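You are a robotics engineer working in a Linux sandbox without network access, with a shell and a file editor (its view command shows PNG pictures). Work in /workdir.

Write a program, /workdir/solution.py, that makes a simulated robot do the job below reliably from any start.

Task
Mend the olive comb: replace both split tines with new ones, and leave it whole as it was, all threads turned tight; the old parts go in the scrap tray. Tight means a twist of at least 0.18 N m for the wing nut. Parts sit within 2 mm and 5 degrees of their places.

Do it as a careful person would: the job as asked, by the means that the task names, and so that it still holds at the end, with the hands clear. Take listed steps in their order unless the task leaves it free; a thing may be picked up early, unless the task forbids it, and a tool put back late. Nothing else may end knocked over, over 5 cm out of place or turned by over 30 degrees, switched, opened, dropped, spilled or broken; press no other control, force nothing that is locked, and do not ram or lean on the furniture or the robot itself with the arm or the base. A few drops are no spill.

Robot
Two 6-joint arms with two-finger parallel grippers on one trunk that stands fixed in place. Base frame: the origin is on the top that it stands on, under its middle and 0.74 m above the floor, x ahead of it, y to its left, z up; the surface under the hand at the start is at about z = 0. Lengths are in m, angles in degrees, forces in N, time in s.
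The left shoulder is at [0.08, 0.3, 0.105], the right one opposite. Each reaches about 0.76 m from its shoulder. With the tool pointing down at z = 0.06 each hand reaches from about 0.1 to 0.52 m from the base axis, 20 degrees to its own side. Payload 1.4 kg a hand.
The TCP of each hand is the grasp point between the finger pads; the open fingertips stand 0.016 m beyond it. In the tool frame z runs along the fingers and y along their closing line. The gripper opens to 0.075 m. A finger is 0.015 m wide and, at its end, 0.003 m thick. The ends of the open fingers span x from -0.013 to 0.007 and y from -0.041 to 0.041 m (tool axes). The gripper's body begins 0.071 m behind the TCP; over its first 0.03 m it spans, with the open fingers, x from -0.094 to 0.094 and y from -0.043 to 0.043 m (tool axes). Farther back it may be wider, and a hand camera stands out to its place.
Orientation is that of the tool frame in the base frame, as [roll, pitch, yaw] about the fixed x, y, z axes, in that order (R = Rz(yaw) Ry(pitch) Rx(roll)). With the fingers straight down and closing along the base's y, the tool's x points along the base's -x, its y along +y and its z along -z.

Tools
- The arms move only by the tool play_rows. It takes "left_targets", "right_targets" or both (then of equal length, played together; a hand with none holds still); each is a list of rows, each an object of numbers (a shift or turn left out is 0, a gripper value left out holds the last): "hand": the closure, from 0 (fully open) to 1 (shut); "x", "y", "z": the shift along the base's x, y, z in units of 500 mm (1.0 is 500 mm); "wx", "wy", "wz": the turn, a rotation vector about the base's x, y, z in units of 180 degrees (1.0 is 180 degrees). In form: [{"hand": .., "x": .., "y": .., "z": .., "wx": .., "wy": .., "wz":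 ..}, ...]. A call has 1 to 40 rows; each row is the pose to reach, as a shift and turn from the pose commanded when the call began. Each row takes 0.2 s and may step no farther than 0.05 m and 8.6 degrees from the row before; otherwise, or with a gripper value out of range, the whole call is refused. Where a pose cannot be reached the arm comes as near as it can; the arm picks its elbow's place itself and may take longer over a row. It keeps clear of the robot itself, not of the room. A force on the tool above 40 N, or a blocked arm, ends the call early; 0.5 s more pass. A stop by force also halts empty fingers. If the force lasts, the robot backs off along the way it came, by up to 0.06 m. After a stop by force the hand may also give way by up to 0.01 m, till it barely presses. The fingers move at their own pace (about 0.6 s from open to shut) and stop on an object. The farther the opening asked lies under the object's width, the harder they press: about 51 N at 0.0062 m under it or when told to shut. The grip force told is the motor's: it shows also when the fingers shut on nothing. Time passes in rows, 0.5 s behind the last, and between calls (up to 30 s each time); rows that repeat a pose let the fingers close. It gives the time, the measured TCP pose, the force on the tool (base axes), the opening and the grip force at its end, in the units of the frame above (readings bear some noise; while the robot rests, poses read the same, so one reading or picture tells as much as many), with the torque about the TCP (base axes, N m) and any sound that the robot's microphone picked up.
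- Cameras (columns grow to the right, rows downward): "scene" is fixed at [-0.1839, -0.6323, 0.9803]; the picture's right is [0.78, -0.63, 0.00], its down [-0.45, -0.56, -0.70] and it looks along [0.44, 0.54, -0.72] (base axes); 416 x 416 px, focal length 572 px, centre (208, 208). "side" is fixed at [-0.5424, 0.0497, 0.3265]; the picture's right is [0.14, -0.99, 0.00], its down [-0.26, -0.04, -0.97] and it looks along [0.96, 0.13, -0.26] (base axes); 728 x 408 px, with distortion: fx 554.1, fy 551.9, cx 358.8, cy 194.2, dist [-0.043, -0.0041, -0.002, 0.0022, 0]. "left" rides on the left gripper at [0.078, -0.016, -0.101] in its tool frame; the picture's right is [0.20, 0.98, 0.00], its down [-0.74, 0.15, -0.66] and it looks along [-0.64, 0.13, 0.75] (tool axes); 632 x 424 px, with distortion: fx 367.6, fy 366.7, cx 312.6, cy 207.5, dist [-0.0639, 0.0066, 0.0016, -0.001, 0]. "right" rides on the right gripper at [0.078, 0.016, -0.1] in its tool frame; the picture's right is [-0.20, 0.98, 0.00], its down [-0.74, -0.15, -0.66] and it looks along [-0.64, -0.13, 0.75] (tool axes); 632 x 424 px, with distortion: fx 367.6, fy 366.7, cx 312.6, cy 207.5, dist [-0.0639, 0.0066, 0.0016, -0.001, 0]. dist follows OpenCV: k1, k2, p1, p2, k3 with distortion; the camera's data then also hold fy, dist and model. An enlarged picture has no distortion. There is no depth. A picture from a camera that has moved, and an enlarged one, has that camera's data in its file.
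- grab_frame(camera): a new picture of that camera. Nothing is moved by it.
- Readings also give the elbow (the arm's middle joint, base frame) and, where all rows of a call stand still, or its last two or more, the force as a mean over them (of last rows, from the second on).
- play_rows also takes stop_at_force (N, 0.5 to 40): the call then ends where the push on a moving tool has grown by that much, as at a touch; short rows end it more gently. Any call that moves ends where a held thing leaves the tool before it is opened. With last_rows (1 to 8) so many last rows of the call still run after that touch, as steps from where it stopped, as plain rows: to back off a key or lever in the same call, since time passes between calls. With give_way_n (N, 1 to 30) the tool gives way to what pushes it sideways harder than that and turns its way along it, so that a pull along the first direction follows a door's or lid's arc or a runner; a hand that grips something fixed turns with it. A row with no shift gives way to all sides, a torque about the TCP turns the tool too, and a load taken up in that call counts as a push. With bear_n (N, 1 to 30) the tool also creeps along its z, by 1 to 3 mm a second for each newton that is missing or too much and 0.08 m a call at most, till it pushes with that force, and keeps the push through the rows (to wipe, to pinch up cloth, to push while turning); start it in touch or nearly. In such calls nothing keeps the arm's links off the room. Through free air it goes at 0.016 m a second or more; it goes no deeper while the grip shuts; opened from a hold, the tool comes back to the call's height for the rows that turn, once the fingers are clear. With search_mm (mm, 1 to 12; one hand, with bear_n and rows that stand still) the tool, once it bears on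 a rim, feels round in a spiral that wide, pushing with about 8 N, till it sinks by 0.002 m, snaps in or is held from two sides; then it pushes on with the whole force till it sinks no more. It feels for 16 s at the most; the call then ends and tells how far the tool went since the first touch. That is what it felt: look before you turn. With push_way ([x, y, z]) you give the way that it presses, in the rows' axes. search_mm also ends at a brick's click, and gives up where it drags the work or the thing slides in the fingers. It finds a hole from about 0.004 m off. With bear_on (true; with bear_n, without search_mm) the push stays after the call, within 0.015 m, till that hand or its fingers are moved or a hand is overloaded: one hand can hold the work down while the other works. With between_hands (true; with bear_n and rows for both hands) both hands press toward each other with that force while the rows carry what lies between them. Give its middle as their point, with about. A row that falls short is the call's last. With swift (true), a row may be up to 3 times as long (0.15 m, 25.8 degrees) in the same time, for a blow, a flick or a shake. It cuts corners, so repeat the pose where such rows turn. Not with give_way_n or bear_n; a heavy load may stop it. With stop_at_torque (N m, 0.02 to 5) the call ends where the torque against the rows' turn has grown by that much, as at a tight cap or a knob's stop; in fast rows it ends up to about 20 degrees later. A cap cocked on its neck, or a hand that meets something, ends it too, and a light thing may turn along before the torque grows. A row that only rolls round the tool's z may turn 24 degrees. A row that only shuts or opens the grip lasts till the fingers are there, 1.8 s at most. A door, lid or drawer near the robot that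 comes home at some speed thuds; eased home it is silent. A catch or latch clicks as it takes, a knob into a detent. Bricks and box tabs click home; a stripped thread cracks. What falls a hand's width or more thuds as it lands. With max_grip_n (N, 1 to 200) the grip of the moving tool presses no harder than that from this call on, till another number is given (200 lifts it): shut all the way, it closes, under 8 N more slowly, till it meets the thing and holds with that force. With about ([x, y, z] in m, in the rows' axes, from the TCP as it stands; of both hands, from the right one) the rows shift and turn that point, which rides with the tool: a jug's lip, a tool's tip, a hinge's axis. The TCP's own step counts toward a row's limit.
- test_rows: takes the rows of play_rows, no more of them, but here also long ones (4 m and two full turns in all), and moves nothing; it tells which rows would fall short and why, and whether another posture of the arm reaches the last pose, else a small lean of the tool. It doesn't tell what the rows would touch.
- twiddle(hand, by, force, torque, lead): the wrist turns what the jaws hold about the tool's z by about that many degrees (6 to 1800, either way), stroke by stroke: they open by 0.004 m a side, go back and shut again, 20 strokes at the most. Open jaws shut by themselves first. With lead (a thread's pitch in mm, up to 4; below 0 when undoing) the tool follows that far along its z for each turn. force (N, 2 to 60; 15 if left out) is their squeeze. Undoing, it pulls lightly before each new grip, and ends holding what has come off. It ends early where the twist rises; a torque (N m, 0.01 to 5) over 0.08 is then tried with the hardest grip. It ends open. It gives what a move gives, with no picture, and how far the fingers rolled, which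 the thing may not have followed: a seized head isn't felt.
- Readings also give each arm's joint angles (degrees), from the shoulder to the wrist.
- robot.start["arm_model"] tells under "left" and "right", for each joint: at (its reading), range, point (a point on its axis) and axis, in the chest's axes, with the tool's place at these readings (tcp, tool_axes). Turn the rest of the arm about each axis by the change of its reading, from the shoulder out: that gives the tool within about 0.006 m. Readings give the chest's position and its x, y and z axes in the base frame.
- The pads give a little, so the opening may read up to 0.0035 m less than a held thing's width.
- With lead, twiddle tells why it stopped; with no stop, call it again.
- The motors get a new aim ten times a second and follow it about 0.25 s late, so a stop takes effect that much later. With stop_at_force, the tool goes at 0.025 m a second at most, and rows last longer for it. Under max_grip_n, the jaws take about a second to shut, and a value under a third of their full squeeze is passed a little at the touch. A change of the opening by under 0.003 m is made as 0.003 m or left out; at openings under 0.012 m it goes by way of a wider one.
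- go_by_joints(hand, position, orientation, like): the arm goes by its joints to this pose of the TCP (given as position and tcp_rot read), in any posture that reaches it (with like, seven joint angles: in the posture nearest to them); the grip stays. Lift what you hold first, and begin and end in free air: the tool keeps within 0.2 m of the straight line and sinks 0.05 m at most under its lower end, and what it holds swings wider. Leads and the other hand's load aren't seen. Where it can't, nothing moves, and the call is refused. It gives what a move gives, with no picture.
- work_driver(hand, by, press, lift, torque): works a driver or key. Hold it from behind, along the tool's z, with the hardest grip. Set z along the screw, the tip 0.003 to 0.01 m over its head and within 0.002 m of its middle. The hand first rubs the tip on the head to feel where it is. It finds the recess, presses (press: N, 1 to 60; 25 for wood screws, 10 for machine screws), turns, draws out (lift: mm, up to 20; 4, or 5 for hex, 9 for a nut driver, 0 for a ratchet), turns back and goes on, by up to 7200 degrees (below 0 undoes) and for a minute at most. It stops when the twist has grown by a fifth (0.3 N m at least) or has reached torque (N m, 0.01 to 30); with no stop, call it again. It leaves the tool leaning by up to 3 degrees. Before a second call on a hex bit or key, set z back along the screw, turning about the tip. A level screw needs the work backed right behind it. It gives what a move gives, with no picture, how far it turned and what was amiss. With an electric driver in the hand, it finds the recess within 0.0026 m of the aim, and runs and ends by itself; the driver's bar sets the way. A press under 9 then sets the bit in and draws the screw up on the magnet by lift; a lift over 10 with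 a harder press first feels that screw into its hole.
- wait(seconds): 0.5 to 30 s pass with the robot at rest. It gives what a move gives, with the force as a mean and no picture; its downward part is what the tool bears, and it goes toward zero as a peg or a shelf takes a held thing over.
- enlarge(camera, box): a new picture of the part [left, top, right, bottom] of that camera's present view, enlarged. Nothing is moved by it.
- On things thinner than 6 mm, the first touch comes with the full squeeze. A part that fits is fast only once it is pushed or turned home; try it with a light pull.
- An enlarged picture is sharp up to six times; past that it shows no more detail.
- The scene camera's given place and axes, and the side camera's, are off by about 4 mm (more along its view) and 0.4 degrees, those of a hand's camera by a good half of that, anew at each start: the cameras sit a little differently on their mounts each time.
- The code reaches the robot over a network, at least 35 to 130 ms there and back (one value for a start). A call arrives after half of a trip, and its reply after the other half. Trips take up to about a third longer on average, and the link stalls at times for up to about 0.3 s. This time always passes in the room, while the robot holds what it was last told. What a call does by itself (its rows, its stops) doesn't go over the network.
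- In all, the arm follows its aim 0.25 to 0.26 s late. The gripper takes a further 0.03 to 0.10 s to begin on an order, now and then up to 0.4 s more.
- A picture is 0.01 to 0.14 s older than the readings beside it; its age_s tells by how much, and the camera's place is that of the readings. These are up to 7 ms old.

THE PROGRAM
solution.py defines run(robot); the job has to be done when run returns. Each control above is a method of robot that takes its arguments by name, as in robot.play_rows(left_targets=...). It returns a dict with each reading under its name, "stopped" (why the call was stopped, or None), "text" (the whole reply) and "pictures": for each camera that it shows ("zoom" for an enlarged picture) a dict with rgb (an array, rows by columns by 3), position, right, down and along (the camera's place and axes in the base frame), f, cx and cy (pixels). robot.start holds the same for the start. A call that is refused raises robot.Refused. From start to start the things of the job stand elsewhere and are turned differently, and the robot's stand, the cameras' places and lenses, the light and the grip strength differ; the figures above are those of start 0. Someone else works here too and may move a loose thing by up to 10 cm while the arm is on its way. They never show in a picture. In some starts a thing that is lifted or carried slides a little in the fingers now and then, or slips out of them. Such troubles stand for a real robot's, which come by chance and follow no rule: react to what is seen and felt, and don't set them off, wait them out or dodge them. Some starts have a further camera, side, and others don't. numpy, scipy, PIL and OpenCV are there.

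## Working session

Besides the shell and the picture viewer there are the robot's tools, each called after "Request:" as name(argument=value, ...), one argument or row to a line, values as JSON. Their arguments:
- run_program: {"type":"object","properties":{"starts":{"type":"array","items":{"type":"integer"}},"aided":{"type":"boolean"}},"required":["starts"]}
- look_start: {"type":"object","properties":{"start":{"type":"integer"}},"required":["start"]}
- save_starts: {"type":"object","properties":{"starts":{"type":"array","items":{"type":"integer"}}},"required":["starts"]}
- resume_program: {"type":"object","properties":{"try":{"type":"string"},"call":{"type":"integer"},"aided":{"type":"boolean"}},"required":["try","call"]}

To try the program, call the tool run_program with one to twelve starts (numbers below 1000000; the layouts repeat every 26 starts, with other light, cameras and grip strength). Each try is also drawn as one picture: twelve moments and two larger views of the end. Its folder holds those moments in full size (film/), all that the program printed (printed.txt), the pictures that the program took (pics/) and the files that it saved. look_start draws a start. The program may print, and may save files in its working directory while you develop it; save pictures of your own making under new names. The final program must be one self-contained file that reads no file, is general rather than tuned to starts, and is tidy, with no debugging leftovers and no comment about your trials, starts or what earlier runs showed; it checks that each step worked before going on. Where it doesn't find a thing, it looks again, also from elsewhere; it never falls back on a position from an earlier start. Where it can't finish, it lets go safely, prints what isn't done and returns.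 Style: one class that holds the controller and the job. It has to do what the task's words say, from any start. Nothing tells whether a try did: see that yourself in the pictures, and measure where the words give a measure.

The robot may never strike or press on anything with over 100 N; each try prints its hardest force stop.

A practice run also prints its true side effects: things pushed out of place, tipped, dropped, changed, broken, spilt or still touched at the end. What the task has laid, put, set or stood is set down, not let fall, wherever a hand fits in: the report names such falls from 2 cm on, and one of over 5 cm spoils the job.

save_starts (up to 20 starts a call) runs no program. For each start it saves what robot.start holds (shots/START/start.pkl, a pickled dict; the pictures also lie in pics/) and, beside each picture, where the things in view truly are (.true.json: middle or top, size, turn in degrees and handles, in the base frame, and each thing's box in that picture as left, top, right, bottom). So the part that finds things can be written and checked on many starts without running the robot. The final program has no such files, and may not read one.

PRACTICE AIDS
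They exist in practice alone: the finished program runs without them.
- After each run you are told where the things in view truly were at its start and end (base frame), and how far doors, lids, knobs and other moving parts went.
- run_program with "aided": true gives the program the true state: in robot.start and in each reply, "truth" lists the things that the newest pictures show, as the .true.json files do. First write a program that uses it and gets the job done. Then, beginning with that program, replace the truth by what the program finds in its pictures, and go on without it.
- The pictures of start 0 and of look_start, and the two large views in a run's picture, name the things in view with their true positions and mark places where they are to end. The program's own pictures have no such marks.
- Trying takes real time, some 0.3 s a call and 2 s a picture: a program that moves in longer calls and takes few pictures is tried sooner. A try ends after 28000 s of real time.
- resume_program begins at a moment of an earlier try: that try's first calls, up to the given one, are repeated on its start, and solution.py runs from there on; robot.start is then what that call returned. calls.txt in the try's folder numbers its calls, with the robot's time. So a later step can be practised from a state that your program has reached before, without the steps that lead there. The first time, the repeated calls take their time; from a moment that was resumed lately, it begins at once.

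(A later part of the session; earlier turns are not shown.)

```bash
cd /workdir && sed -n 1,340p src/f_job.py
```

```text
    # ---- carrying

    def table_outline(self):
        """The part of the table that is sure to be there: what lies between the things on it."""
        marks = [self.corners(name)[:, :2] for name in ("comb", "block", "tray")]
        marks += [apply(self.pose("leaflet"), [(-210, -97, 0), (210, -97, 0)])[:, :2],
                  [(0, 0), (60, 300), (60, -300)]]
        return Delaunay(np.vstack(marks))

    def table_spots(self, name):
        """Poses and costs for laying a part on a free bit of table, near the comb."""
        table, comb = self.table_outline(), self.pose("comb")[:2, 3]
        x, y, yaw = np.random.default_rng(0).uniform([80, -400, 0], [520, 400, 360], (3000, 3)).T
        poses = planar(x, y + self.home[1, 3], yaw) @ self.things[name].rest
        rim = self.shape(name).spheres
        rim = rim[::len(rim) // 40 + 1]
        points = apply(poses, rim[:, :3])
        inside = np.all([table.find_simplex(points[..., :2] + shift) >= 0
                         for shift in ((20, 0), (-20, 0), (0, 20), (0, -20))], (0, 2))
        gaps = self.gaps(points, rim[:, 3] + 30, [name]) + 30
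        good = inside & (gaps > 25)
        costs = norm(poses[:, :2, 3] - comb, axis=1) / 150 + (60 - gaps) / 8
        return poses[good], costs[good]

    def tray_spots(self):
        """Poses and costs for a tine that lies in the tray, or slants with its peg on the floor."""
        x, y, yaw, slant, roll = self.rng.uniform([-35, -50, 0, 0, 0], [35, 50, 360, 60, 360],
                                                  (150000, 5)).T
        poses = planar(x, y, yaw) @ spin("y", 90 - slant) @ move(z=-40) @ spin("z", roll)
        spheres = np.array([(0, 0, 3, 4), (0, 0, 16, 8.5), (0, 0, 90, 2.5)])
        points = apply(poses, spheres[:, :3])
        poses[:, 2, 3] += TRAY_FLOOR + 2 - (points[..., 2] - spheres[:, 3]).min(1)
        fallen = points[:, 0] + 85 * spin("z", yaw)[:, :3, 0]
        spare = ([54, 69] - np.abs(np.hstack([points, fallen[:, None]])[..., :2])).min((1, 2))
        good = (spare > 3) & (np.abs(poses[:, 2, 1]) < 0.55)
        costs = (slant / 20) ** 2 + 15 / (np.abs(spare) + 1) + 4 * np.abs(poses[:, 2, 1])
        poses, costs = flatten(self.pose("tray")) @ poses[good], costs[good]
        kept = np.zeros(len(poses), bool)
        for hand in SIDES:
            for grip in HANDLING["split"].grips:
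                kept[np.flatnonzero(self.reach(hand, poses @ grip) > 3)[:900]] = True
        return poses[kept], costs[kept]

    def comb_spots(self, name, x, z):
        """Poses and costs for a part in its place; a tine is best seen from beside the row."""
        turns = HANDLING[self.things[name].kind].turns
        costs = np.clip(5 - 8 * np.abs(turns[:, 1, 0]), 0, 5) * (self.things[name].kind == "tine")
        return flatten(self.pose("comb")) @ move(x, 0, z) @ turns, costs

    def lift_for(self, name, base, grip):
        """How far above its place on base a part is brought or taken away."""
        if base in (None, "tray"):
            return 45
        over_tine = TINE_LENGTH + 17 - (grip @ NIP)[2, 3]
        return {"bar": 84, "nut": NUT_LIFT}.get(self.things[name].kind, over_tine)

    def plan_carry(self, name, base, spots, hands=SIDES, grips=None, margin=0):
        """The hand and grip with which a part can be both taken and put on one of the spots."""
        thing = self.things[name]
        handling, best = HANDLING[thing.kind], Record(cost=np.inf)
        terms = handling.opening, np.mean(handling.widths), [name], 1.5, margin + 1
        starts = self.level(name) @ handling.turns
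        for hand in hands:
            for rank, grip in enumerate(grips or handling.grips):
                cost = rank * 0.3 + (0 if self.arms[hand].calibrated else 5)
                takes = starts @ grip
                askew = np.where(np.abs(takes[:, 2, 1]) < 0.15, 0, np.inf)
                lifts = [self.lift_for(name, parent, grip) for parent in (thing.parent, base)]
                index, more = self.choose(hand, takes, askew, lifts[0], *terms)
                if cost + more < best.cost:
                    cost += more
                    if spots:
                        cost += self.choose(hand, spots[0] @ grip, spots[1], lifts[1], *terms)[1]
                    if cost < best.cost:
                        best = Record(cost=cost, hand=hand, turn=handling.turns[index], grip=grip)
                        best.rank = rank  # DEV
        return best if np.isfinite(best.cost) else None

    def approach(self, hand, base, place, lift, opening=None):
        """Bring the tool, or the part that it holds, over its place on base, by sight."""
        in_view = bool(base)
        for turn in range(5):
            target = self.tool_for(hand, self.pose(base) @ place)
            above = move(z=lift) @ target
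            if self.reach(hand, np.array([target, above])).min() < -0.5:
                break
            if turn and is_near(self.pose(hand), above, 12, 4):
                self.settle(hand, above, 4)
                return target
            self.travel(hand, above, opening)
            if self.children(hand):
                self.see_held(hand)
            if in_view and not self.see(hand, self.root(base)):
                in_view = False
                self.inspect(hand, self.root(base))
        raise RuntimeError(f"the {hand} hand cannot get into place")

    def grips(self, hand, name):
        """Shut the fingers; tells whether they stop at the width of this part."""
        self.grip(hand, 0)
        least, most = HANDLING[self.things[name].kind].widths
        self.note("closed on", name, self.opening(hand))  # DEV
        return least < self.opening(hand) < most

    def close_on(self, hand, name):
        if not self.grips(hand, name):
            raise RuntimeError(f"the fingers do not hold the {name}")

    def pick(self, name, base, spots, hands=SIDES, grips=None):
        """Take a part so that it can go on one of spots(); gives the hand that holds it."""
        thing = self.things[name]
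        if thing.parent in SIDES:
            return thing.parent

        def planner(margin):
            return self.plan_carry(name, base, spots(), hands, grips, margin)

        movable = base and (thing.parent is None or base == "tray")
        plan = self.arrange(planner, name if movable else None)
        if not plan:
            raise RuntimeError(f"no way to carry the {name}")
        hand, lift = plan.hand, self.lift_for(name, thing.parent, plan.grip)
        self.note("pick", name, hand, "cost %.1f rank %d" % (plan.cost, plan.rank))  # DEV
        target = self.approach(hand, name, plan.turn @ plan.grip, lift, HANDLING[thing.kind].opening)
        self.slide(hand, target)
        self.settle(hand, target, 1)
        self.close_on(hand, name)
        self.attach(name, hand, self.pose(name) @ plan.turn)
        self.slide(hand, move(z=lift) @ target, 14)
        self.close_on(hand, name)
        return hand

    def relay(self, name, planner):
        """Lay a part on the table where planner(margin) has a plan; tells whether there is room."""
        thing, (poses, costs) = self.things[name], self.table_spots(name)
        before = thing.parent, thing.place
        for pose in poses[np.argsort(costs)[:60]]:
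            thing.parent, thing.place = None, pose
            onward, (thing.parent, thing.place) = planner(3), before
            turns = HANDLING[thing.kind].turns
            spots = pose @ turns, np.where(np.abs((pose @ turns)[:, 2, 1]) < 0.15, 0, np.inf)
            if onward and self.plan_carry(name, None, spots):
                self.note("relay", name)  # DEV
                self.lay_down(self.pick(name, None, lambda: spots), None, spots)
                return True
        return False

    def bring(self, hand, base, spots):
        """Bring the part held over the best of the spots; gives that spot's place on base."""
        name, = self.children(hand)
        thing, grip = self.things[name], inv(self.things[name].place)
        lift = self.lift_for(name, base, grip)
        index, _ = self.choose(hand, spots[0] @ grip, spots[1], lift, HANDLING[thing.kind].opening,
                               self.opening(hand), need=0.3, margin=-1)
        if index is None:
            raise RuntimeError(f"no way to put the {name} in place")
        self.note("put", name, "lean %.0f" % lean_of(spots[0][index]), "cost %.1f" % spots[1][index])  # DEV
        place = thing.seats[base] = inv(self.level(base) if base else EYE) @ spots[0][index]
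        self.approach(hand, base, place, lift)
        self.close_on(hand, name)
        return place

    def tool_for(self, hand, pose):
        """The tool's pose with the part that it holds, or else itself, at pose."""
        for name in self.children(hand):
            return pose @ inv(self.things[name].place)
        return pose

    def release(self, hand, base, place):
        name, = self.children(hand)
        lift = self.lift_for(name, base, inv(self.things[name].place))
        way = self.posture(hand, line(self.pose(hand), move(z=lift) @ self.pose(hand)))
        self.play(hand, self.joints(hand)[None])
        self.grip(hand, HANDLING[self.things[name].kind].opening)
        self.things[name].parent, self.things[name].place = base, place
        self.play(hand, way)

    def lay_down(self, hand, base, spots):
        place = self.bring(hand, base, spots)
        self.slide(hand, move(z=-2.5) @ self.tool_for(hand, self.pose(base) @ place), 12)
        self.release(hand, base, place)

    def hover(self, hand, place, tolerance):
        """Bring the part held to rest at a place over the comb, true to the picture.

        It comes from above each time, so that the joints' play is taken up for the way on down.
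        Gives the trim of the joints' commands that makes up for their friction there.
        """
        name, = self.children(hand)
        ends = np.outer([-60, 60], [name == "bar", 0, 0])
        trim = np.zeros(6)
        for turn in range(10):
            target = self.tool_for(hand, self.pose("comb") @ place)
            poses = move(z=np.array([8, 5, 2.5, 0.8, 0])) @ target
            way = self.posture(hand, np.vstack([line(self.pose(hand), poses[0], 12), poses]))
            self.play(hand, way, trim=trim)
            if self.pose(hand)[2, 3] > target[2, 3] + 8:
                raise RuntimeError(f"the {name} is held up on its way down")
            trim = (trim + 0.6 * (way[-1] - self.joints(hand))).clip(-0.7, 0.7)
            if turn % 3 == 0:
                self.see_held(hand)
            self.see(hand, "comb") or self.lose("comb")
            miss = apply(inv(self.pose("comb")) @ self.pose(name), ends) - apply(place, ends)
            self.note("hover", miss.round(1).ravel()[:6 if name == "bar" else 3])  # DEV
            if norm(miss * [1, 1, 0.15], axis=1).max() < tolerance * (1 + turn / 10):
                break
        return trim + 0.4 * (way[-1] - self.joints(hand))

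    def sinks(self, hand, height, trim):
        """Go straight down to a height; gives how far above it the hand stays."""
        goal = move(z=height - self.pose(hand)[2, 3]) @ self.pose(hand)
        self.slide(hand, goal, 4, trim)
        self.note("sinks", difference(self.pose(hand), goal).round(1), self.state[hand + "_ft_force"])  # DEV
        return self.pose(hand)[2, 3] - height

    def plug_in(self, hand, place):
        """Lower the peg of the tine held into its hole; tells whether it went home."""
        name, = self.children(hand)
        bias = np.zeros(3)
        for attempt in range(6):
            aside = bias + np.r_[self.rng.normal(0, 0.3 * max(attempt - 1, 0), 2), PEG + 4.5]
            trim = self.hover(hand, move(*aside) @ place, 0.5)
            home = self.tool_for(hand, self.pose("comb") @ move(*bias) @ place)[2, 3]
            if self.sinks(hand, home + 6.5, trim) < 3 and self.sinks(hand, home - 3, trim) < 6:
                return True
            # A peg that stands on the rim shows how far off its range from the camera was judged.
            self.see_held(hand)
            self.see(hand, "comb")
            foot, eye = ((inv(self.pose("comb")) @ pose)[:3, 3]
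                         for pose in (self.pose(name), self.pose(hand) @ self.arms[hand].mount))
            above = foot[2] - place[2, 3] - PEG
            if abs(above) < 3.5:
                bias = (foot - eye) * above / (foot - eye)[2]
            self.note("bias", (foot - place[:3, 3]).round(1), bias.round(1))  # DEV
        return False

    def slip_on(self, hand, place):
        """Lower the bar over the tines, wiggling it while it stands on the studs; as plug_in."""
        trim = self.hover(hand, move(z=52) @ place, 1.2)
        seat = self.pose("comb") @ place
        home, studs = self.tool_for(hand, seat)[2, 3], STUD_TOP - BAR_SEAT
        beats = np.arange(25) * np.pi / 12
        for _ in range(8):
            if self.sinks(hand, home + studs - 9, trim) < 4.5 and self.sinks(hand, home + 5, trim) < 6:
                self.sinks(hand, home - 3, trim)
                self.see_held(hand)
                ends = apply(inv(seat) @ self.pose("bar"), np.outer(STUD_PLACES, [1, 0, 0]))
                self.note("ends", ends[:, 2])  # DEV
                if ends[:, 2].max() < studs - 6:
                    return True
            waves = np.sin(np.outer([2, 3, 4], beats) + self.rng.uniform(0, 7, (3, 1)))
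            shakes = planar(*waves * np.abs(np.sin(beats / 2)) ** 0.5 * [[3], [3], [2.2]])
            way = self.tool_for(hand, move(z=studs - 2) @ seat @ shakes)
            self.follow(hand, way, press=3)
            self.note("wiggled", self.pose(hand)[2, 3] - home)  # DEV
        return False

    # ---- turning nuts

    def stroke_merits(self, hand, name, x, tilt):
        """For each middle direction of a half turn, the least room that the hand has in it."""
        heights = np.array([[NUT_SEAT], [STUD_TOP], [NUT_SEAT + NUT_LIFT]])
        stud = flatten(self.pose("comb")) @ move(x)
        poses = move(*stud[:2, 3], heights) @ spin("z", DIRECTIONS) @ grip_pose(NUT_NIP, tilt)
        joints, skip = self.posture(hand, poses), [name, "bar", "comb"]
        pressing = joints[0] - self.arms[hand].offsets + HOLD_DOWN * strain(joints[0])
        turning = np.min([self.room(hand, joints).min(0) - 1.5, joint_room(pressing) + 4,
                          own_gaps(hand, pressing) + 8], 0).clip(max=8)
        ends, some = turning.copy(), turning > 0
        if some.sum() > len(DIRECTIONS) / 2:
            ends[some], lifted, shut = (
                self.clearance(hand, joints[level, some], opening, skip, False) - 1.5
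                for level, opening in ((0, NUT_OPENING), (2, NUT_OPENING), (0, 16)))
            turning[some] = np.min([turning[some], lifted, shut], 0)
        return np.min([np.roll(turning, k) for k in range(-16, 17)]
                      + [np.roll(ends, k) for k in (-16, -14, 14, 16)], 0)

    def plan_strokes(self, name, x, least=0):
        """The hand, the tilt and the middle direction for half turns of a nut on the stud at x."""
        best = None
        for hand in SIDES:
            for tilt in (0, 6, 12, 18, 24, 32):
                merits = self.stroke_merits(hand, name, x, tilt)
                index = (merits + 0.1 * (np.roll(merits, 1) + np.roll(merits, -1))).argmax()
                worth = merits[index] - tilt / 12 + 2 * self.arms[hand].calibrated
                if merits[index] > least and (not best or worth > best.worth):
                    best = Record(hand=hand, tilt=tilt, middle=DIRECTIONS[index], worth=worth,
                                  least=merits[index], grip=grip_pose(NUT_NIP, tilt))
        return best

    def prepare_strokes(self, name, x):
        plan = self.arrange(lambda margin: self.plan_strokes(name, x, margin))
        if not plan:
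            raise RuntimeError(f"no room to turn the {name}")
        self.note("strokes", name, plan.hand, plan.tilt, plan.middle, "least %.1f" % plan.least)  # DEV
        return plan

    def stroke_start(self, name, plan, way, firm):
        """The tool's pose on a nut for a stroke this way (1 undoes), and the angle it can turn.

        For a firm stroke the fingers keep well off the bar and come already close to the wings.
        """
        pose = move(z=3 * firm) @ self.pose(name)
        ahead = wrap(way * (yaw_of(pose) - plan.middle) + 18 + 6 * firm, 180) - 18 + 6 * firm
        ahead = max(ahead, -96)
        start = pose @ spin("z", plan.middle + way * ahead - yaw_of(pose))
        return start @ plan.grip, way * (96 - ahead)

    def grip_nut(self, name, plan, way, firm):
        """Look at a nut on its stud and grip it; gives the tool's pose and the stroke's angle."""
        hand, lifts = plan.hand, move(z=np.array([NUT_LIFT, 45, 65]) - 3 * firm)
        for _ in range(5):
            target, _ = self.stroke_start(name, plan, way, firm)
            if not is_near(self.pose(hand), lifts[0] @ target, 45, 25):
                reached = self.reach(hand, lifts @ target) > 2
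                self.travel(hand, lifts[max(reached.sum() - 1, 0)] @ target, NUT_OPENING)
            elif not is_near(self.pose(hand), lifts[0] @ target, 9, 16):
                self.travel(hand, lifts[0] @ target, NUT_OPENING)
            if not self.nut_on_stud(self.see(hand, "comb") or self.lose("comb"), name):
                self.lose(name)
            target, angle = self.stroke_start(name, plan, way, firm)
            if is_near(self.pose(hand), lifts[0] @ target, 9, 16):
                break
        else:
            raise RuntimeError(f"cannot get over the {name}")
        over = move(z=20) @ target
        way_down = np.vstack([line(self.pose(hand), over, 20, 16)[-2:], line(over, target, 20)])
        self.follow(hand, way_down, NUT_OPENING)
        self.settle(hand, target, 1.6)
        self.close_on(hand, name)
        return target, angle

    def screw(self, name, angles):
        """The motions that take a nut along its thread by these angles."""
        axis = self.pose(name)
        return axis @ move(z=angles * PITCH / 360) @ spin("z", angles) @ inv(axis)

    def turn(self, hand, name, start, angle, back=None, press=4):
        """Turn a gripped nut, pressing so that the comb stays; gives the tool's end pose.
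```

```bash
cd /workdir && sed -n 341,670p src/f_job.py
```

```text
        With an angle for back, the hand then lets go, rises and turns by that for the next stroke.
        """
        motions = self.screw(name, np.r_[[0] * (press // 10), eased(abs(angle) / 15) * angle])
        way = np.vstack([motions, motions[-1:]]) @ start
        presses, openings, end = [press] * len(motions) + [0], [0] * len(way), way[-1]
        if back is not None:
            away = self.way_back(name, end, back)
            way, presses = np.vstack([way, away]), presses + [0] * len(away)
            openings += [NUT_OPENING] * len(away)
        self.follow(hand, way, openings, presses)
        self.attach(name, "comb", motions[-1] @ self.pose(name))
        return end

    def way_back(self, name, end, angle):
        """Poses that open the hand on a nut, rise over its wings and turn there by the angle."""
        top = move(z=NUT_LIFT) @ end
        back = self.screw(name, angle * eased(abs(angle) / 23)) @ top
        return np.vstack([[end, end], line(end, top, NUT_LIFT), back])

    def comes_off(self, hand, name, pose):
        """Pull lightly at a gripped nut. If it comes away it stays in the hand, else it is lowered."""
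        place = self.things[name].place
        self.attach(name, hand, self.pose(name))
        free = False
        try:
            self.slide(hand, move(z=11) @ pose, 6)
            comb = self.match(self.look_at(hand, "comb"), "comb", self.level("comb"),
                              spread((4, 4, 5), (1.5, 1.5, 3)), True)
            free = comb.good and (inv(comb.pose) @ self.pose(name))[2, 3] > STUD_TOP + 3
            self.note("pull", name, "%.1f -> %.1f" % (place[2, 3], (inv(comb.pose) @ self.pose(name))[2, 3]))  # DEV
        finally:
            self.things[name].seats["comb"] = place
            if not free:
                self.things[name].parent, self.things[name].place = "comb", place
        if not free:
            self.slide(hand, pose, 6)
        return free

    def tighten(self, hand, name, start, angle):
        """Turn a gripped nut in short steps, pressing the comb down; tells whether it got tight."""
        angles, nut, heading = np.arange(0, angle, -4.0), self.things[name], yaw_of(self.pose("comb"))
        way = self.screw(name, angles) @ start
        self.follow(hand, way[[0, 0, 0]], press=HOLD_DOWN * eased(2))
        step, twists, dragged, tight = 0, [0], 0, False
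        while step < len(way) - 1 and not tight and dragged < 8:
            step = min(step + (1 if max(twists[-2:]) > 0.18 else 2), len(way) - 1)
            self.follow(hand, way[[step]], press=HOLD_DOWN)
            twists.append(self.state[hand + "_ft_torque"][2])
            if twists[-1] > 0.3 or twists[-1] > 0.2 and len(twists) % 4 == 0:
                self.see(hand, "comb")
                dragged = wrap(heading - yaw_of(self.pose("comb")))
            twist = np.mean(twists[-2:])
            tight = twist > (TIGHT if dragged < 3 else TIGHT - 0.09) or twists[-1] > TIGHT + 0.15
            self.twists = getattr(self, "twists", []) + ["%.0f:%.2f" % (-angles[step], twists[-1]) + (",%.0f" % dragged if dragged > 0.5 else "")]  # DEV
        self.note("tighten", name, "z %.1f" % nut.place[2, 3], tight, *getattr(self, "twists", [])); self.twists = []  # DEV
        end = way[max(step - (twists[-1] > 0.2), 0)]
        self.follow(hand, np.array([end] * 3), press=np.linspace(HOLD_DOWN, 0, 3))
        self.attach(name, "comb", self.screw(name, min(angles[step] + dragged, 0)) @ self.pose(name))
        self.follow(hand, self.way_back(name, end, 0 if tight or dragged >= 8 else 180), NUT_OPENING)
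        if dragged >= 8 and not tight:
            raise RuntimeError(f"the comb turns with the {name}")
        return tight

    def still_fits(self, name, plan):
        merits = self.stroke_merits(plan.hand, name, self.things[name].place[0, 3], plan.tilt)
        return merits[DIRECTIONS == plan.middle][0] > -1

    def undo(self, name):
        """Turn a nut off its stud; it ends in the hand."""
        nut, plan = self.things[name], None
        for _ in range(20):
            if not plan or not self.still_fits(name, plan):
                plan = self.prepare_strokes(name, nut.place[0, 3])
            firm = nut.place[2, 3] < NUT_SEAT + 0.25
            start, angle = self.grip_nut(name, plan, 1, firm)
            if nut.place[2, 3] + angle * PITCH / 360 < THREAD_END - 0.9:
                self.turn(plan.hand, name, start, angle, -180, HOLD_DOWN if firm else 4)
                continue
            end = self.turn(plan.hand, name, start, angle)
            if self.comes_off(plan.hand, name, end):
                return self.slide(plan.hand, move(z=NUT_LIFT - 7) @ end)
            self.follow(plan.hand, self.way_back(name, end, -180), NUT_OPENING)
        raise RuntimeError(f"the {name} does not come off")

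    def start_thread(self, name, x):
        """Set a nut on its stud and turn it until the thread holds it."""
        plan = self.prepare_strokes(name, x)
        hand = self.pick(name, "comb", lambda: None, [plan.hand], [plan.grip])
        for _ in range(4):
            place = move(x, 0, THREAD_END) @ spin("z", plan.middle + 90 - yaw_of(self.pose("comb")))
            self.approach(hand, "comb", place, NUT_LIFT - 8)
            trim = self.hover(hand, move(z=5) @ place, 1.0)
            start = self.tool_for(hand, self.pose("comb") @ place)
            if self.sinks(hand, start[2, 3] - 3, trim) > 6:
                raise RuntimeError(f"the {name} does not go onto its stud")
            self.things[name].parent, self.things[name].place = "comb", place
            end = self.turn(hand, name, start, -184)
            if not self.comes_off(hand, name, end):
                return self.follow(hand, self.way_back(name, end, 180), NUT_OPENING)
            self.slide(hand, move(z=NUT_LIFT - 7) @ end)
        raise RuntimeError(f"the {name} does not take its thread")

    def do_up(self, name, tight):
        """Turn a nut down until it is tight, or else until it is just short of the bar."""
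        nut, plan = self.things[name], None
        for _ in range(22):
            if not plan or not self.still_fits(name, plan):
                plan = self.prepare_strokes(name, nut.place[0, 3])
            firm = tight and nut.place[2, 3] < NUT_SEAT + 1.4
            start, angle = self.grip_nut(name, plan, -1, firm)
            free = (NUT_SEAT + 0.3 - nut.place[2, 3]) * 360 / PITCH
            if not tight and free > angle:
                return self.turn(plan.hand, name, start, min(free, -1), 0)
            if not firm:
                self.turn(plan.hand, name, start, angle, 180)
            elif self.tighten(plan.hand, name, start, angle):
                return None
        raise RuntimeError(f"the {name} does not get tight")

    # ---- sliding the comb

    def slides_freely(self, goal):
        way, filling = line(self.level("comb"), goal, 25, 12), self.shape("comb").spheres[::7]
        return self.gaps(apply(way, filling[:, :3]), filling[:, 3], self.family("comb")).min() > 8

    def plan_slide(self, goal):
        """The hand and the grip on the comb's head with which it can be slid to goal, if any."""
        way = line(self.level("comb"), goal, 25, 12)
        x, yaw, tilt = grid([-110, 110], [0, 180], [0, 15, 30])
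        grips, best = move(x) @ spin("z", yaw) @ grip_pose(16, tilt), Record(cost=np.inf)
        for hand in SIDES:
            joints = self.posture(hand, np.vstack([way, move(z=[55]) @ goal])[:, None] @ grips)
            costs = np.where(self.room(hand, joints).min(0) > 2, 0 if self.arms[hand].calibrated else 5, np.inf)
            for index in np.flatnonzero(np.isfinite(costs)):
                if self.clearance(hand, joints[:, index], 62, self.family("comb")).min() < 4:
                    costs[index] = np.inf
            index, cost = self.choose(hand, self.level("comb") @ grips, costs, 55, 62)
            if cost < best.cost:
                best = Record(cost=cost, hand=hand, grip=grips[index])
        return best if np.isfinite(best.cost) else None

    def slide_comb(self, goal):
        plan = self.slides_freely(goal) and self.plan_slide(goal)
        if not plan:
            raise RuntimeError("no way to slide the comb")
        hand = plan.hand
        self.take_up(hand)
        self.slide(hand, self.approach(hand, "comb", plan.grip, 55, 62))
        self.grip(hand, 0)
        if not 44 < self.opening(hand) < 51:
            raise RuntimeError("the fingers did not close rightly on the comb")
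        way = line(self.level("comb"), goal, 8, 3) @ inv(self.level("comb")) @ self.pose("comb")
        self.follow(hand, move(z=1) @ way @ plan.grip)
        self.things["comb"].place = way[-1]
        self.grip(hand, 62)
        self.slide(hand, move(z=55) @ self.pose(hand))
        self.see(hand, "comb")

    def shift_comb(self, planner):
        """Slide the comb as little as it takes for planner(margin) to have a plan, if that helps."""
        comb, here = self.things["comb"], self.level("comb")
        shifts = self.rng.normal(0, [1, 1, 0.4], (300, 3))
        shifts *= (np.geomspace(15, 180, 300) / norm(shifts * [1, 1, 2.5], axis=1))[:, None]
        before, table = comb.place, self.table_outline()
        for x, y, yaw in shifts:
            goal = move(x, y) @ here @ spin("z", yaw)
            ends = apply(goal, [(-80, 0, 0), (80, 0, 0)])[:, :2]
            if (table.find_simplex(ends) >= 0).all() and self.slides_freely(goal):
                comb.place = goal
                plan, comb.place = planner(1.5), before
                if plan and self.plan_slide(goal):
                    self.note("slide comb by", np.round([x, y, yaw]))  # DEV
                    self.slide_comb(goal)
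                    return True
        return False

    def arrange(self, planner, part=None):
        """A plan from planner(margin) whose hand is ready; to get one, move the part or the comb."""
        for _ in range(6):
            plan = planner(0)
            if plan:
                exact = self.arms[plan.hand].calibrated
                self.take_up(plan.hand)
                if exact:
                    return plan
            elif not (part and self.relay(part, planner) or self.shift_comb(planner)):
                break
        return None

    def plan_work(self, margin):
        """The plan for the first nut, if both nuts can be turned and the bar can be lifted."""
        plans = [self.plan_strokes(name, x, 0.5 + margin) for name, x in zip(NUTS, STUD_PLACES)]
        handling = HANDLING["bar"]
        takes = (self.level("bar") @ handling.turns[:, None] @ handling.grips).reshape(-1, 4, 4)
        handy = all(plans) and any(self.choose(hand, takes, np.zeros(len(takes)), 90, handling.opening,
                                               skip=["bar", *NUTS])[1] < 8 for hand in SIDES)
        return plans[0] if handy else None

    # ---- the job

    def survey(self):
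        self.find("leaflet", "comb", "block", "tray")
        self.home = self.level("comb")
        plans = [self.plan_strokes(name, x) for name, x in zip(NUTS, STUD_PLACES)]
        hands = [plan.hand for plan in plans if plan] + ["left" if self.home[1, 3] > 0 else "right"]
        self.take_up(hands[0])
        self.inspect(hands[0], "leaflet")
        self.leaflet_doubt = 8
        worst = sorted(self.orange, key=lambda name: np.mean(self.orange[name]))
        self.note("orange", [(name, len(v), round(float(np.mean(v)), 2)) for name, v in self.orange.items()])  # DEV
        self.split = {name: self.things[name].place[0, 3] for name in worst[:2]}
        for name in self.split:
            self.things[name].kind = "split"

    def lay_aside(self, name):
        thing = self.things[name]
        if thing.kind == "nut" and thing.parent == "comb":
            self.undo(name)
        if thing.parent is not None:
            hand = self.pick(name, None, lambda: self.table_spots(name))
            self.lay_down(hand, None, self.table_spots(name))

    def scrap(self, name):
        thing, spots = self.things[name], self.tray_spots()
        if thing.parent is None:
            x, y, _ = apply(inv(self.level("tray")) @ self.pose(name), [0, 0, TINE_LENGTH / 2])
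            if abs(x) < 60 and abs(y) < 75:
                return self.attach(name, "tray", self.pose(name))
        self.lay_down(self.pick(name, "tray", lambda: spots), "tray", spots)

    def fit(self, name, x, z, lower):
        """Take a part to its place in the comb, and put it in with lower(hand, place)."""
        if self.things[name].parent != "comb":
            hand = self.pick(name, "comb", lambda: self.comb_spots(name, x, z))
            place = self.bring(hand, "comb", self.comb_spots(name, x, z))
            if not lower(hand, place):
                raise RuntimeError(f"the {name} does not go into its place")
            self.release(hand, "comb", place)
            if not self.sits(hand, name):
                self.lose(name)

    def fit_nut(self, name, x, tight):
        nut = self.things[name]
        if nut.parent == "comb" and nut.place[2, 3] > THREAD_END - 0.3:
            self.lay_aside(name)
        if nut.parent != "comb":
            self.start_thread(name, x)
        self.do_up(name, tight)

    def return_comb(self):
        if not is_near(self.home @ move(58), self.level("comb") @ move(58), 35, 20):
            self.slide_comb(self.home)

    def steps(self):
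        """The job as its steps in order: what each is called, and the call that does it."""
        yield "find the parts", self.survey
        yield "set the comb within reach", self.arrange, self.plan_work
        for name in (*NUTS, "bar"):
            yield f"take off the {name}", self.lay_aside, name
        for name in self.split:
            yield f"scrap split {name}", self.scrap, name
        for name, x in zip(SPARES, self.split.values()):
            yield f"fit the {name}", self.fit, name, x, TINE_SEAT, self.plug_in
        yield "fit the bar", self.fit, "bar", 0, BAR_SEAT, self.slip_on
        # The bar rests on the tines' collars and would tip under one tight nut.
        yield f"run down the {NUTS[0]}", self.fit_nut, NUTS[0], STUD_PLACES[0], False
        for name, x in zip(NUTS[::-1], STUD_PLACES[::-1]):
            yield f"tighten the {name}", self.fit_nut, name, x, True
        yield "put the comb back in its place", self.return_comb

    def recover(self, again):
        """Get the hands free after a mishap, and find what has gone astray."""
        working = [hand for hand in SIDES if not self.arms[hand].parked]
        for hand in working:
            for name in self.children(hand):
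                if not self.grips(hand, name) and not self.see_held(hand):
                    self.lost[name] = self.pose(name)
                    self.things[name].parent, self.things[name].place = None, None
            if not self.children(hand):
                self.grip(hand, min(self.opening(hand) + 10, WIDEST))
            self.rise(hand)
            for name in self.children(hand):
                if again or name in NUTS:
                    self.lay_down(hand, None, self.table_spots(name))
        for name in list(self.lost):
            if self.things[name].kind in HANDLING:
                self.seek((working or list(SIDES))[0], name)
            else:
                self.find(name)
            del self.lost[name]

    def finish(self, hand):
        self.lost.clear()
        for name in self.children(hand):
            self.lay_down(hand, None, self.table_spots(name))
        self.park(hand)

    def insist(self, step, *arguments):
        """Do a step, setting things right and trying again when it goes wrong."""
        for attempt in range(9):
            try:
                if attempt:
                    self.recover(again=attempt % 3 == 0)
                step(*arguments)
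                return True
            except (RuntimeError, self.robot.Refused) as trouble:
                print(f"Trouble: {trouble}")
                self.trouble()  # DEV
        return False

    def mend(self):
        for title, *call in self.steps():
            if self.checkpoint(title):  # DEV
                continue  # DEV
            if not self.insist(*call):
                print(f"Not done: {title}, and all that follows.")
                break
        else:
            print("The comb is mended.")
        for hand in SIDES:
            self.insist(self.finish, hand)


def run(robot):
    CombMender(robot).mend()
```

```bash
cd /workdir && cat lg.sh ed.py build.py mockall.sh; cat devtail.py; bash lg.sh 034_start96 | head -80
```

```text
# lg.sh RUN [extra regex]
cd /workdir/runs; for d in $1*; do echo "--- $d"; grep -E "=====|TROUBLE|TEXT|Error|slide comb|relay${2:+|$2}" $d/log.txt | cut -c1-${3:-140}; done
def rep(f,old,new,n=1):
    p='/workdir/src/'+f+'.py'; s=open(p).read()
    assert s.count(old)>=1,('missing',f,old[:60])
    assert n!=1 or s.count(old)==1,('many',f,old[:60])
    open(p,'w').write(s.replace(old,new))
def fn(f,name,new):
    """replace a def (up to the next def / section / end at the same indent)"""
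    import re
    p='/workdir/src/'+f+'.py'; s=open(p).read()
    m=re.search(r'^( *)def '+name+r'\(',s,re.M); assert m,('missing',f,name)
    ind=m.group(1); e=re.compile(r'\n+(?=^ {0,%d}[^ \n)])'%len(ind),re.M).search(s,m.end())
    end=e.start() if e else len(s.rstrip('\n'))
    a=m.start()
    if not new.strip(): s=s[:a].rstrip('\n')+s[end:]
    else: s=s[:a]+new.strip('\n')+s[end:]
    open(p,'w').write(s)
"""build.py [final] [stop=TITLE] [troubles=N] [resume=RUN:CALL] [extra=file]"""
import sys,re,base64,zlib,glob
o=dict((a.split('=',1)+[1])[:2] for a in sys.argv[1:])
parts=[open(f).read().strip('\n') for f in sorted(glob.glob('/workdir/src/?_*.py'))]
src=''
for p in parts: src+=('' if not src else '\n\n' if p.startswith(' ') else '\n\n\n')+p
src+='\n'
if 'final' in o:
    src=''.join(l for l in src.splitlines(True) if '# DEV' not in l)
else:
    saved=''
    if 'resume' in o:
        r,c=o['resume'].split(':'); d,=glob.glob(f'/workdir/runs/{r}*'); saved=base64.b64encode(zlib.compress(open(f'{d}/k/cp{int(c):04d}.pkl','rb').read())).decode(); print('resume',d.split('/')[-1],c)
    src+=f"\nSAVED={saved!r}\nSTOP={o.get('stop','')!r}\nTROUBLES={o.get('troubles',0)}\n"+open('/workdir/devtail.py').read()
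    if 'extra' in o: src+=open(o['extra']).read()
compile(src,'solution.py','exec'); open('/workdir/solution.py','w').write(src); print(len(src.splitlines()),'lines')
cd /workdir; for s in ${@:-$(seq 0 25)}; do echo $s; done | xargs -P2 -I{} sh -c 'OMP_NUM_THREADS=1 timeout 250 python3 mock.py {} > /tmp/mock_{}.txt 2>&1 || echo "{} timeout/crash" >> /tmp/mock_{}.txt'
for s in ${@:-$(seq 0 25)}; do grep -v "^The comb" /tmp/mock_$s.txt | uniq | tail -4| cut -c1-200; done

import pickle, os, time, base64, zlib, traceback
class Counted:
    def __init__(s, robot, n):
        s.robot, s.n, s.start, s.Refused, s.t, s.last, s.log = robot, n, robot.start, robot.Refused, robot.start["time_s"], None, []
    def __getattr__(s, k):
        def call(**a):
            s.n += 1
            r = s.last = getattr(s.robot, k)(**a); s.t = r.get("time_s", s.t)
            s.log.append((s.n, k, a, {q: v for q, v in r.items() if q != "pictures"}))
            if r.get("stopped") or any(w in r.get("text", "") for w in ("leant", "sound", "thud", "out of reach", "left the")):
                s.dev.note("TEXT", r.get("stopped"), r["text"][:200].replace("\n", " | "))
            return r
        return call
class Dev(CombMender):
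    KEEP = ("things", "arms", "lenses", "whites", "orange", "split", "lost", "home", "leaflet_doubt", "free_space", "rng")
    def __init__(s, robot):
        s.logf = open("log.txt", "w"); os.makedirs("k", exist_ok=True); s.view = None; s.skip = None; s.cpu = time.process_time()
        np.set_printoptions(precision=2, suppress=True, linewidth=200)
        saved = pickle.loads(zlib.decompress(base64.b64decode(SAVED))) if SAVED else None
        robot = Counted(robot, saved["n"] if saved else 0); robot.dev = s
        if saved:
            now = robot.start; robot.start = dict(now, pictures=saved["lenses"])
        CombMender.__init__(s, robot)
        if saved:
            for k, t in saved["things"].items():
                t.__dict__.update(dict(s.things[k].__dict__, **t.__dict__))
                if t.kind in ("tine", "split"): t.rest = LYING
            saved["lost"] = dict.fromkeys(saved["lost"]) if isinstance(saved["lost"], set) else saved["lost"]; saved["troubles"] = 0
            s.skip = saved.pop("title"); saved.pop("n"); s.__dict__.update(saved)
    def note(s, *a):
        print("%d %.0f" % (s.robot.n, s.robot.t), *a, file=s.logf, flush=True)
    def tamper(s,hand,seat,trim): return seat
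    def flush(s):
        v = s.view
        if v is not None:
            im = np.clip(v.image[..., ::-1], 0, 255).astype(np.uint8)
            for P, w in getattr(v, "marks", [])[-2:]:
                for p, t in zip(P * 16, w):
                    cv2.circle(im, (int(p[0]), int(p[1])), 14, (255, 255, 0) if t > .4 else (255, 0, 255), -1, cv2.LINE_AA, 4)
            cv2.imwrite("k/%04d.jpg" % v.n, im)
    def keep(s, view):
        s.flush(); s.view = view; view.n = s.robot.n
        pic = s.robot.last["pictures"]["zoom"]
        pickle.dump(dict(things=s.things, arms=s.arms, state={k: v for k, v in s.state.items() if k != "pictures"}, camera=view.camera, white=view.white, truth=s.robot.last.get("truth"),
                         pic=dict(pic, rgb=cv2.imencode(".jpg", pic["rgb"], [1, 97, cv2.IMWRITE_JPEG_SAMPLING_FACTOR, cv2.IMWRITE_JPEG_SAMPLING_FACTOR_444])[1])), open("k/%04d.pkl" % view.n, "wb"))
    def checkpoint(s, title):
        if s.skip:
            if s.skip != title:
                return True
            s.skip = None
        s.note("=====", title, "cpu %.0f" % (time.process_time() - s.cpu))
        d = {k: v for k, v in s.__dict__.items() if k not in ("robot", "state", "logf", "view", "skip", "cpu")}
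        d["lenses"] = {k: dict(v, rgb=v["rgb"] * 0) for k, v in s.lenses.items()}
        pickle.dump(dict(d, title=title, n=s.robot.n), open("k/cp%04d.pkl" % s.robot.n, "wb"))
        if STOP and title.startswith(STOP):
            raise KeyboardInterrupt
    def trouble(s):
        s.note("TROUBLE", traceback.format_exc().strip().split("\n")[-1], [l.split()[-1] for l in traceback.format_exc().split("\n") if ", in " in l])
        s.troubles = getattr(s, "troubles", 0) + 1
        if s.troubles > TROUBLES:
            raise KeyboardInterrupt
def run(robot):
    m = Dev(robot)
    try:
        m.mend()
    except KeyboardInterrupt:
        print("stopped for study")
    except Exception:
        m.note(traceback.format_exc()); print(traceback.format_exc()[-300:])
    m.note("===== end"); m.flush(); pickle.dump(m.robot.log, open("calls.pkl", "wb"))
--- 034_start96
0 0 ===== find the parts cpu 0
28 30 ===== set the comb within reach cpu 8
28 30 slide comb by [32. 18. -3.]
37 71 slide comb by [-7. 11. -4.]
45 82 ===== take off the first nut cpu 40
52 93 TEXT None time_s: 92.7 | left_position: [0.2185, 0.4614, 0.0676] | left_tcp_rot: [179.0, 23.1, -150.1] | left_ft_force: [-1.2, 3.0, 19
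52 93 TROUBLE RuntimeError: the left arm fell short: None ['insist', 'lay_aside', 'undo', 'turn', 'follow', 'play', 'command', 'send']
122 225 ===== take off the second nut cpu 45
190 360 ===== take off the bar cpu 48
203 378 ===== scrap split tine 5 cpu 49
220 400 ===== scrap split tine 2 cpu 51
238 424 ===== fit the first spare cpu 53
267 453 ===== fit the second spare cpu 54
304 493 ===== fit the bar cpu 56
323 517 TROUBLE RuntimeError: the bar is held up on its way down ['insist', 'fit', 'slip_on', 'hover']
347 548 ===== run down the first nut cpu 59
347 548 slide comb by [-3.  9. -5.]
428 696 ===== tighten the second nut cpu 64
542 860 ===== tighten the first nut cpu 69
584 894 ===== put the comb back in its place cpu 71
595 912 ===== end
```

```bash
cd /workdir && cat src/a_geom.py; cat x3.py
```

```text
"""Mend the olive comb: nuts off, keeper bar off, swap the split tines, bar on, nuts tight.

Lengths are in millimetres and angles in degrees; poses are 4 x 4 matrices, and most helpers
take whole arrays of them. Things are found by matching solid models to the pictures, and every
motion is planned against those models.
"""
from functools import lru_cache
from types import SimpleNamespace as Record

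import cv2
import numpy as np
from numpy.linalg import inv, norm
from scipy.optimize import least_squares
from scipy.sparse.csgraph import dijkstra
from scipy.spatial import Delaunay
from scipy.spatial.transform import Rotation

# ---------------------------------------------------------------------------------- geometry

RAD = np.pi / 180
EYE = np.eye(4)


def move(x=0.0, y=0.0, z=0.0):
    shift = np.stack(np.broadcast_arrays(x, y, z), -1)
    pose = np.tile(EYE, shift.shape[:-1] + (1, 1))
    pose[..., :3, 3] = shift
    return pose


def spin(axis, angle):
    i, j = {"x": (1, 2), "y": (2, 0), "z": (0, 1)}[axis]
    pose = np.tile(EYE, np.shape(angle) + (1, 1))
    pose[..., i, i] = pose[..., j, j] = np.cos(np.radians(angle))
    pose[..., j, i] = np.sin(np.radians(angle))
    pose[..., i, j] = -pose[..., j, i]
    return pose


def planar(x, y, yaw):
    return move(x, y) @ spin("z", yaw)


def from_vector(vector):
    """The pose with this shift and rotation vector."""
    vector = np.asarray(vector, float)
    pose = move(*vector[..., :3].T)
    pose[..., :3, :3] = Rotation.from_rotvec(vector[..., 3:] * RAD).as_matrix()
    return pose


def to_vector(pose):
    turn = Rotation.from_matrix(pose[..., :3, :3]).as_rotvec() / RAD
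    return np.concatenate([pose[..., :3, 3], turn], -1)


def difference(start, end):
    """Shift and rotation vector, in base axes, from one pose to another."""
    vector = to_vector(end @ inv(start))
    vector[..., :3] = end[..., :3, 3] - start[..., :3, 3]
    return vector


def eased(steps):
    """Shares of a way that is so many steps long, with half a step at either end."""
    count = max(int(np.ceil(steps)), 1)
    return np.minimum((np.arange(count + 1) + 0.5) / count, 1)


def line(start, end, step=20.0, turn=7.0):
    """Poses along the straight way to end, at most so far apart."""
    way = difference(start, end)
    parts = from_vector(eased(max(norm(way[:3]) / step, norm(way[3:]) / turn))[:, None] * way)
    parts[:, :3, :3] = parts[:, :3, :3] @ start[:3, :3]
    parts[:, :3, 3] += start[:3, 3]
    return parts


def is_near(start, end, shift, turn):
    way = difference(start, end)
    return norm(way[:3]) < shift and norm(way[3:]) < turn


def apply(pose, points):
    """Points (rows) taken through one pose or through each of many."""
    points = np.asarray(points, float)
    shift = pose[..., :3, 3] if points.ndim == 1 else pose[..., None, :3, 3]
    return points @ np.swapaxes(pose[..., :3, :3], -1, -2) + shift


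def wrap(angle, period=360):
    return (angle + period / 2) % period - period / 2


def yaw_of(pose):
    return np.arctan2(pose[..., 1, 0], pose[..., 0, 0]) / RAD


def lean_of(pose):
    return np.arccos(np.clip(pose[..., 2, 2], -1, 1)) / RAD


def flatten(pose):
    return planar(pose[0, 3], pose[1, 3], yaw_of(pose))


def grid(*axes):
    """Every combination of the values given, as one flat array for each."""
    return [values.ravel().astype(float) for values in np.meshgrid(*axes, indexing="ij")]


def shortest_path(lengths, linked):
    """Nodes on a way from node 0 to node 1, testing only the links that it would use."""
    for _ in range(70):
        totals, before = dijkstra(lengths, indices=0, return_predecessors=True)
        if not np.isfinite(totals[1]):
            break
        path = [1]
        while path[0]:
            path.insert(0, before[path[0]])
        blocked = [(i, j) for i, j in zip(path, path[1:]) if not linked(i, j)]
        if not blocked:
            short = [0]
            while short[-1] != 1:
                short.append(next(j for j in path[::-1] if linked(short[-1], j)))
            return short
        for i, j in blocked:
            lengths[i, j] = lengths[j, i] = np.inf
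    return None


def spread(shift, turn, frame=EYE):
    """Covariance of a small motion with these deviations along and about a frame's axes."""
    axes = frame[:3, :3]
    lever = np.cross(np.eye(3), frame[:3, 3]) @ axes * RAD
    carry = np.block([[axes, lever], [np.zeros((3, 3)), axes]])
    deviation = np.r_[np.broadcast_to(shift, 3), np.broadcast_to(turn, 3)]
    return carry @ np.diag(deviation ** 2.0) @ carry.T


# -------------------------------------------------------------------------------------- arms

SIDES = {"left": 1, "right": -1}
BASES = {hand: np.array([60.0, 300 * side, 105]) for hand, side in SIDES.items()}
LOWEST = np.array([-146, -87, 8, -87.6, -84, -117])
HIGHEST = np.array([146, 117, 173, 87.6, 84, 117])
HOME = np.array([0, 10, 90, 80, 0, 0])
UPPER_ARM, FOREARM, FOREARM_BEND = 264, np.hypot(245, 60), np.arctan2(60, 245)
WRIST_TO_TOOL = move(166.3, 0, -44) @ spin("y", 90)
DOWNWARD = spin("x", 180)
WIDEST = 75
LAG = np.array([0.2, 0.45, 0.4, 0.27, 0.3, 0.3])  # a joint stops so far short of its command
STIFFNESS = np.array([1.4, 1.4, 1.4, 0.175, 0.175, 0.12])  # N m for a degree
NIP = move(1, 0, 10)  # the point between the fingertips at which parts are held


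def link_frames(base, joints):
    """Frames of the six links and of the tool."""
    q = np.moveaxis(np.asarray(joints, float), -1, 0)
    steps = [move(20) @ spin("y", q[1]), move(z=UPPER_ARM) @ spin("y", q[2] - 90),
             move(245, 0, 60) @ spin("y", q[3]), move(74) @ spin("z", q[4]), spin("x", q[5]),
             WRIST_TO_TOOL]
    frames = [move(*base) @ spin("z", q[0])]
    for step in steps:
        frames.append(frames[-1] @ step)
    return frames


def forward(base, joints):
    return link_frames(base, joints)[-1]


def inverse(base, poses):
    """Joint angles for tool poses; the elbow is straight where a pose is too far."""
    wrist = poses @ inv(WRIST_TO_TOOL)
    x, y, z = np.moveaxis(wrist[..., :3, 3] - base, -1, 0)
    swing = np.arctan2(y, x) / RAD
    axes = spin("z", -swing) @ wrist
    pitch = np.arctan2(-axes[..., 2, 0], axes[..., 0, 0])
    out, up = np.hypot(x, y) - 20 - 74 * np.cos(pitch), z + 74 * np.sin(pitch)
    cosine = (out ** 2 + up ** 2 - UPPER_ARM ** 2 - FOREARM ** 2) / (2 * UPPER_ARM * FOREARM)
    bend = np.arccos(np.clip(cosine, -1, 1))
    shoulder = np.arctan2(out, up) - np.arctan2(FOREARM * np.sin(bend),
                                                UPPER_ARM + FOREARM * np.cos(bend))
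    elbow = bend + FOREARM_BEND
    return np.stack([swing, shoulder / RAD, elbow / RAD,
                     wrap((pitch - shoulder - elbow) / RAD + 90),
                     np.arcsin(np.clip(axes[..., 1, 0], -1, 1)) / RAD,
                     np.arctan2(-axes[..., 1, 2], axes[..., 1, 1]) / RAD], -1)


def true_base(hand, offsets):
    """The base of an arm whose joints are off, but whose tool is read truly in the home posture."""
    read, turned = forward(BASES[hand], [HOME, HOME + offsets])[:, :3, 3]
    return BASES[hand] + read - turned


def strain(joints):
    """How far the joints' commands must lead for the tool to press down with one newton."""
    nudged = forward(np.zeros(3), joints[..., None, :] + 0.01 * np.eye(7, 6)) @ NIP
    return (nudged[..., 6:, 2, 3] - nudged[..., :6, 2, 3]) / (10 * RAD) / STIFFNESS


def grip_pose(height, tilt):
    """The tool holding an upright part at this height, with the camera's side lowered by tilt."""
    return move(z=height) @ spin("y", tilt) @ DOWNWARD @ inv(NIP)


def joint_room(joints):
    """Degrees left to the nearest joint limit or to a stretched elbow."""
    room = np.minimum(joints - LOWEST, HIGHEST - joints).min(-1)
    return np.minimum(room, joints[..., 2] - 28)


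def joint_distance(a, b):
    """Rough length of the hand's way between two postures."""
    return norm((a - b) * [6, 6, 5, 3.5, 3, 1.5], axis=-1)


def joint_line(a, b, step):
    steps = max(joint_distance(a, b), 3 * np.abs(b - a)[3:].sum(), 3 * abs((b - a)[1:4].sum()))
    return a + eased(steps / step)[:, None] * (b - a)


def beads(start, end, radius, count):
    return np.c_[np.linspace(start, end, count), np.full(count, radius)]


# Spheres (x, y, z, radius) that cover each link, in its own frame.
LINK_SPHERES = [
    beads((0, 0, -70), (20, 0, 0), 48, 3),
    beads((0, 0, 45), (0, 0, 220), 37, 6),
    np.vstack([[(0, 0, 0, 50), (20, 0, 55, 50)], beads((70, 0, 60), (205, 0, 60), 36, 5)]),
    np.array([(0, 0, 0, 45), (45, 0, 35, 38)]),
    np.array([(0, 0, 60, 45), (0, 0, 0, 38)]),
    beads((26, 0, 0), (60, 0, 0), 37, 2),
]
# Sections of a finger in the tool frame: z, back x, front x, inner and outer distance from the pad.
FINGER_SECTIONS = np.array([
    (-45.7, -53.2, 6.9, 2.8, 21.6), (-13.3, -30.3, 7.0, 0.9, 8.0), (-3.3, -21.1, 6.6, 0.25, 6.2),
    (13.7, -5.6, 6.6, 0.0, 3.2), (15.3, -3.4, 6.7, 0.0, 2.6)])


@lru_cache
def hand_spheres(hand, opening):
    """Points on the fingers and spheres on their slides, the palm and the camera."""
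    finger = []
    for z in np.linspace(-45.7, 15.3, 15):
        back, front, inner, outer = (np.interp(z, FINGER_SECTIONS[:, 0], FINGER_SECTIONS[:, k])
                                     for k in range(1, 5))
        finger += [(x, outer, z, 0) for x in np.linspace(back, front, int(front - back) // 8 + 2)]
        finger += [(x, y, z, 0) for x in (back, front) for y in (inner, (inner + outer) / 2)]
    finger += [(x, y, -58 if x < -62 else -53, 6) for x in range(-88, 3, 10) for y in (8, 20)]
    finger = np.array(finger) + [0, opening / 2, 0, 0]
    palm = np.stack(grid(np.linspace(-82, -4, 6), np.linspace(-33, 33, 5), [-79], [12]), -1)
    side = -SIDES[hand]
    camera = np.vstack([beads((0, 8 * side, -122), (66, 16 * side, -122), 9, 6),
                        [(87, 18 * side, -111, 26)]])
    return np.vstack([finger, finger * [1, -1, 1, 1], palm, camera])



def truth_(s, name):
    t = s.robot.last["truth"]; t = t["things"] if isinstance(t, dict) else t
    c = [x for x in t if x["name"] == "olive comb"][0]; p = s.pose(name)[:2, 3] / 1000
    n = min([x for x in t if x["name"] == "wing nut"], key=lambda x: norm(x["centre"][:2] - p))
    return wrap(n["yaw"] - c["yaw"]), c["yaw"]
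OPT = dict(up=0, skew=0)
def stroke_start_(s, name, plan, way):
    start, angle = CombMender.stroke_start(s, name, plan, way)
    k = OPT["skew"] * way
    return move(z=OPT["up"]) @ s.screw(name, k) @ start, angle - k
Dev.stroke_start = stroke_start_
def probe(s, name, way, total, step, press, up=3, skew=15):
    plan = s.prepare_strokes(name, s.things[name].place[0, 3]); hand = plan.hand
    OPT.update(up=up, skew=skew)
    start, angle = s.grip_nut(name, plan, way)
    OPT.update(up=0, skew=0)
    s.play(hand, joints_for(hand, np.array([start] * 3)), press=press * eased(2))
    n0, c0 = truth_(s, name); z0 = s.pose(hand)[2, 3]; out = []; turned = 0; stop = False
    while abs(turned) < min(total, abs(angle) + 10):
        turned += way * step
        s.play(hand, joints_for(hand, s.screw(name, np.array([turned])) @ start), press=press)
        n, c = truth_(s, name)
        out.append("%d:%d,%d,%.2f,%.1f" % (abs(turned), way * wrap(n - n0), way * wrap(c - c0), -way * s.state[hand + "_ft_torque"][2], s.pose(hand)[2, 3] - z0))
        if abs(wrap(c - c0)) > 3: stop = True; break
    view = s.look(hand, apply(s.pose(hand), [0, 0, 10]), 45); k = s.robot.n
    f = s.match(s.look_at(hand, "comb"), "comb", s.level("comb"), spread((4, 4, 5), (1.5, 1.5, 3)), True)
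    tip = apply(inv(f.pose) @ s.pose(hand), [(-3.4, 0, 15.3), (6.7, 0, 15.3)])[:, 2].min()
    s.note("PROBE", name, way, "from", n0, "pic", k, "tip z %.1f" % tip, "w %.1f" % s.opening(hand), *out)
    end = s.screw(name, turned - way * 3) @ start
    s.play(hand, joints_for(hand, np.array([end] * 3)), press=np.linspace(press, 0, 3))
    s.attach(name, "comb", s.screw(name, wrap(n - n0)) @ s.pose(name))
    s.play(hand, joints_for(hand, s.way_back(name, end, 0)), NUT_OPENING)
    return stop
def loosen(s, name):
    plan = s.prepare_strokes(name, s.things[name].place[0, 3])
    for _ in range(2):
        start, angle = s.grip_nut(name, plan, 1); s.turn(plan.hand, name, start, angle, 0)
def until(s, name, up, skew):
    for _ in range(6):
        if probe(s, name, -1, 200, 5, 22, up, skew): return
def steps_(s):
    yield "find the parts", s.survey
    yield "set the comb within reach", s.set_comb_to_hand
    a, b = NUTS
    yield "p1", probe, s, a, -1, 60, 2, 25
    yield "p2", probe, s, a, 1, 40, 2, 25
    yield "p3", probe, s, b, 1, 40, 2, 25
    yield "l1", loosen, s, b
    yield "l2", loosen, s, a
    yield "t1", until, s, a, 3, 15
    yield "t2", until, s, b, 3, 15
    yield "t3", until, s, a, 3, 15
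    yield "t4", until, s, b, 3, 15
    yield "t5", until, s, a, -1, 0
    yield "t6", until, s, b, 3, 15
    yield "p4", probe, s, b, 1, 40, 2, 25
    yield "p5", probe, s, a, 1, 40, 2, 25
Dev.steps = steps_
```

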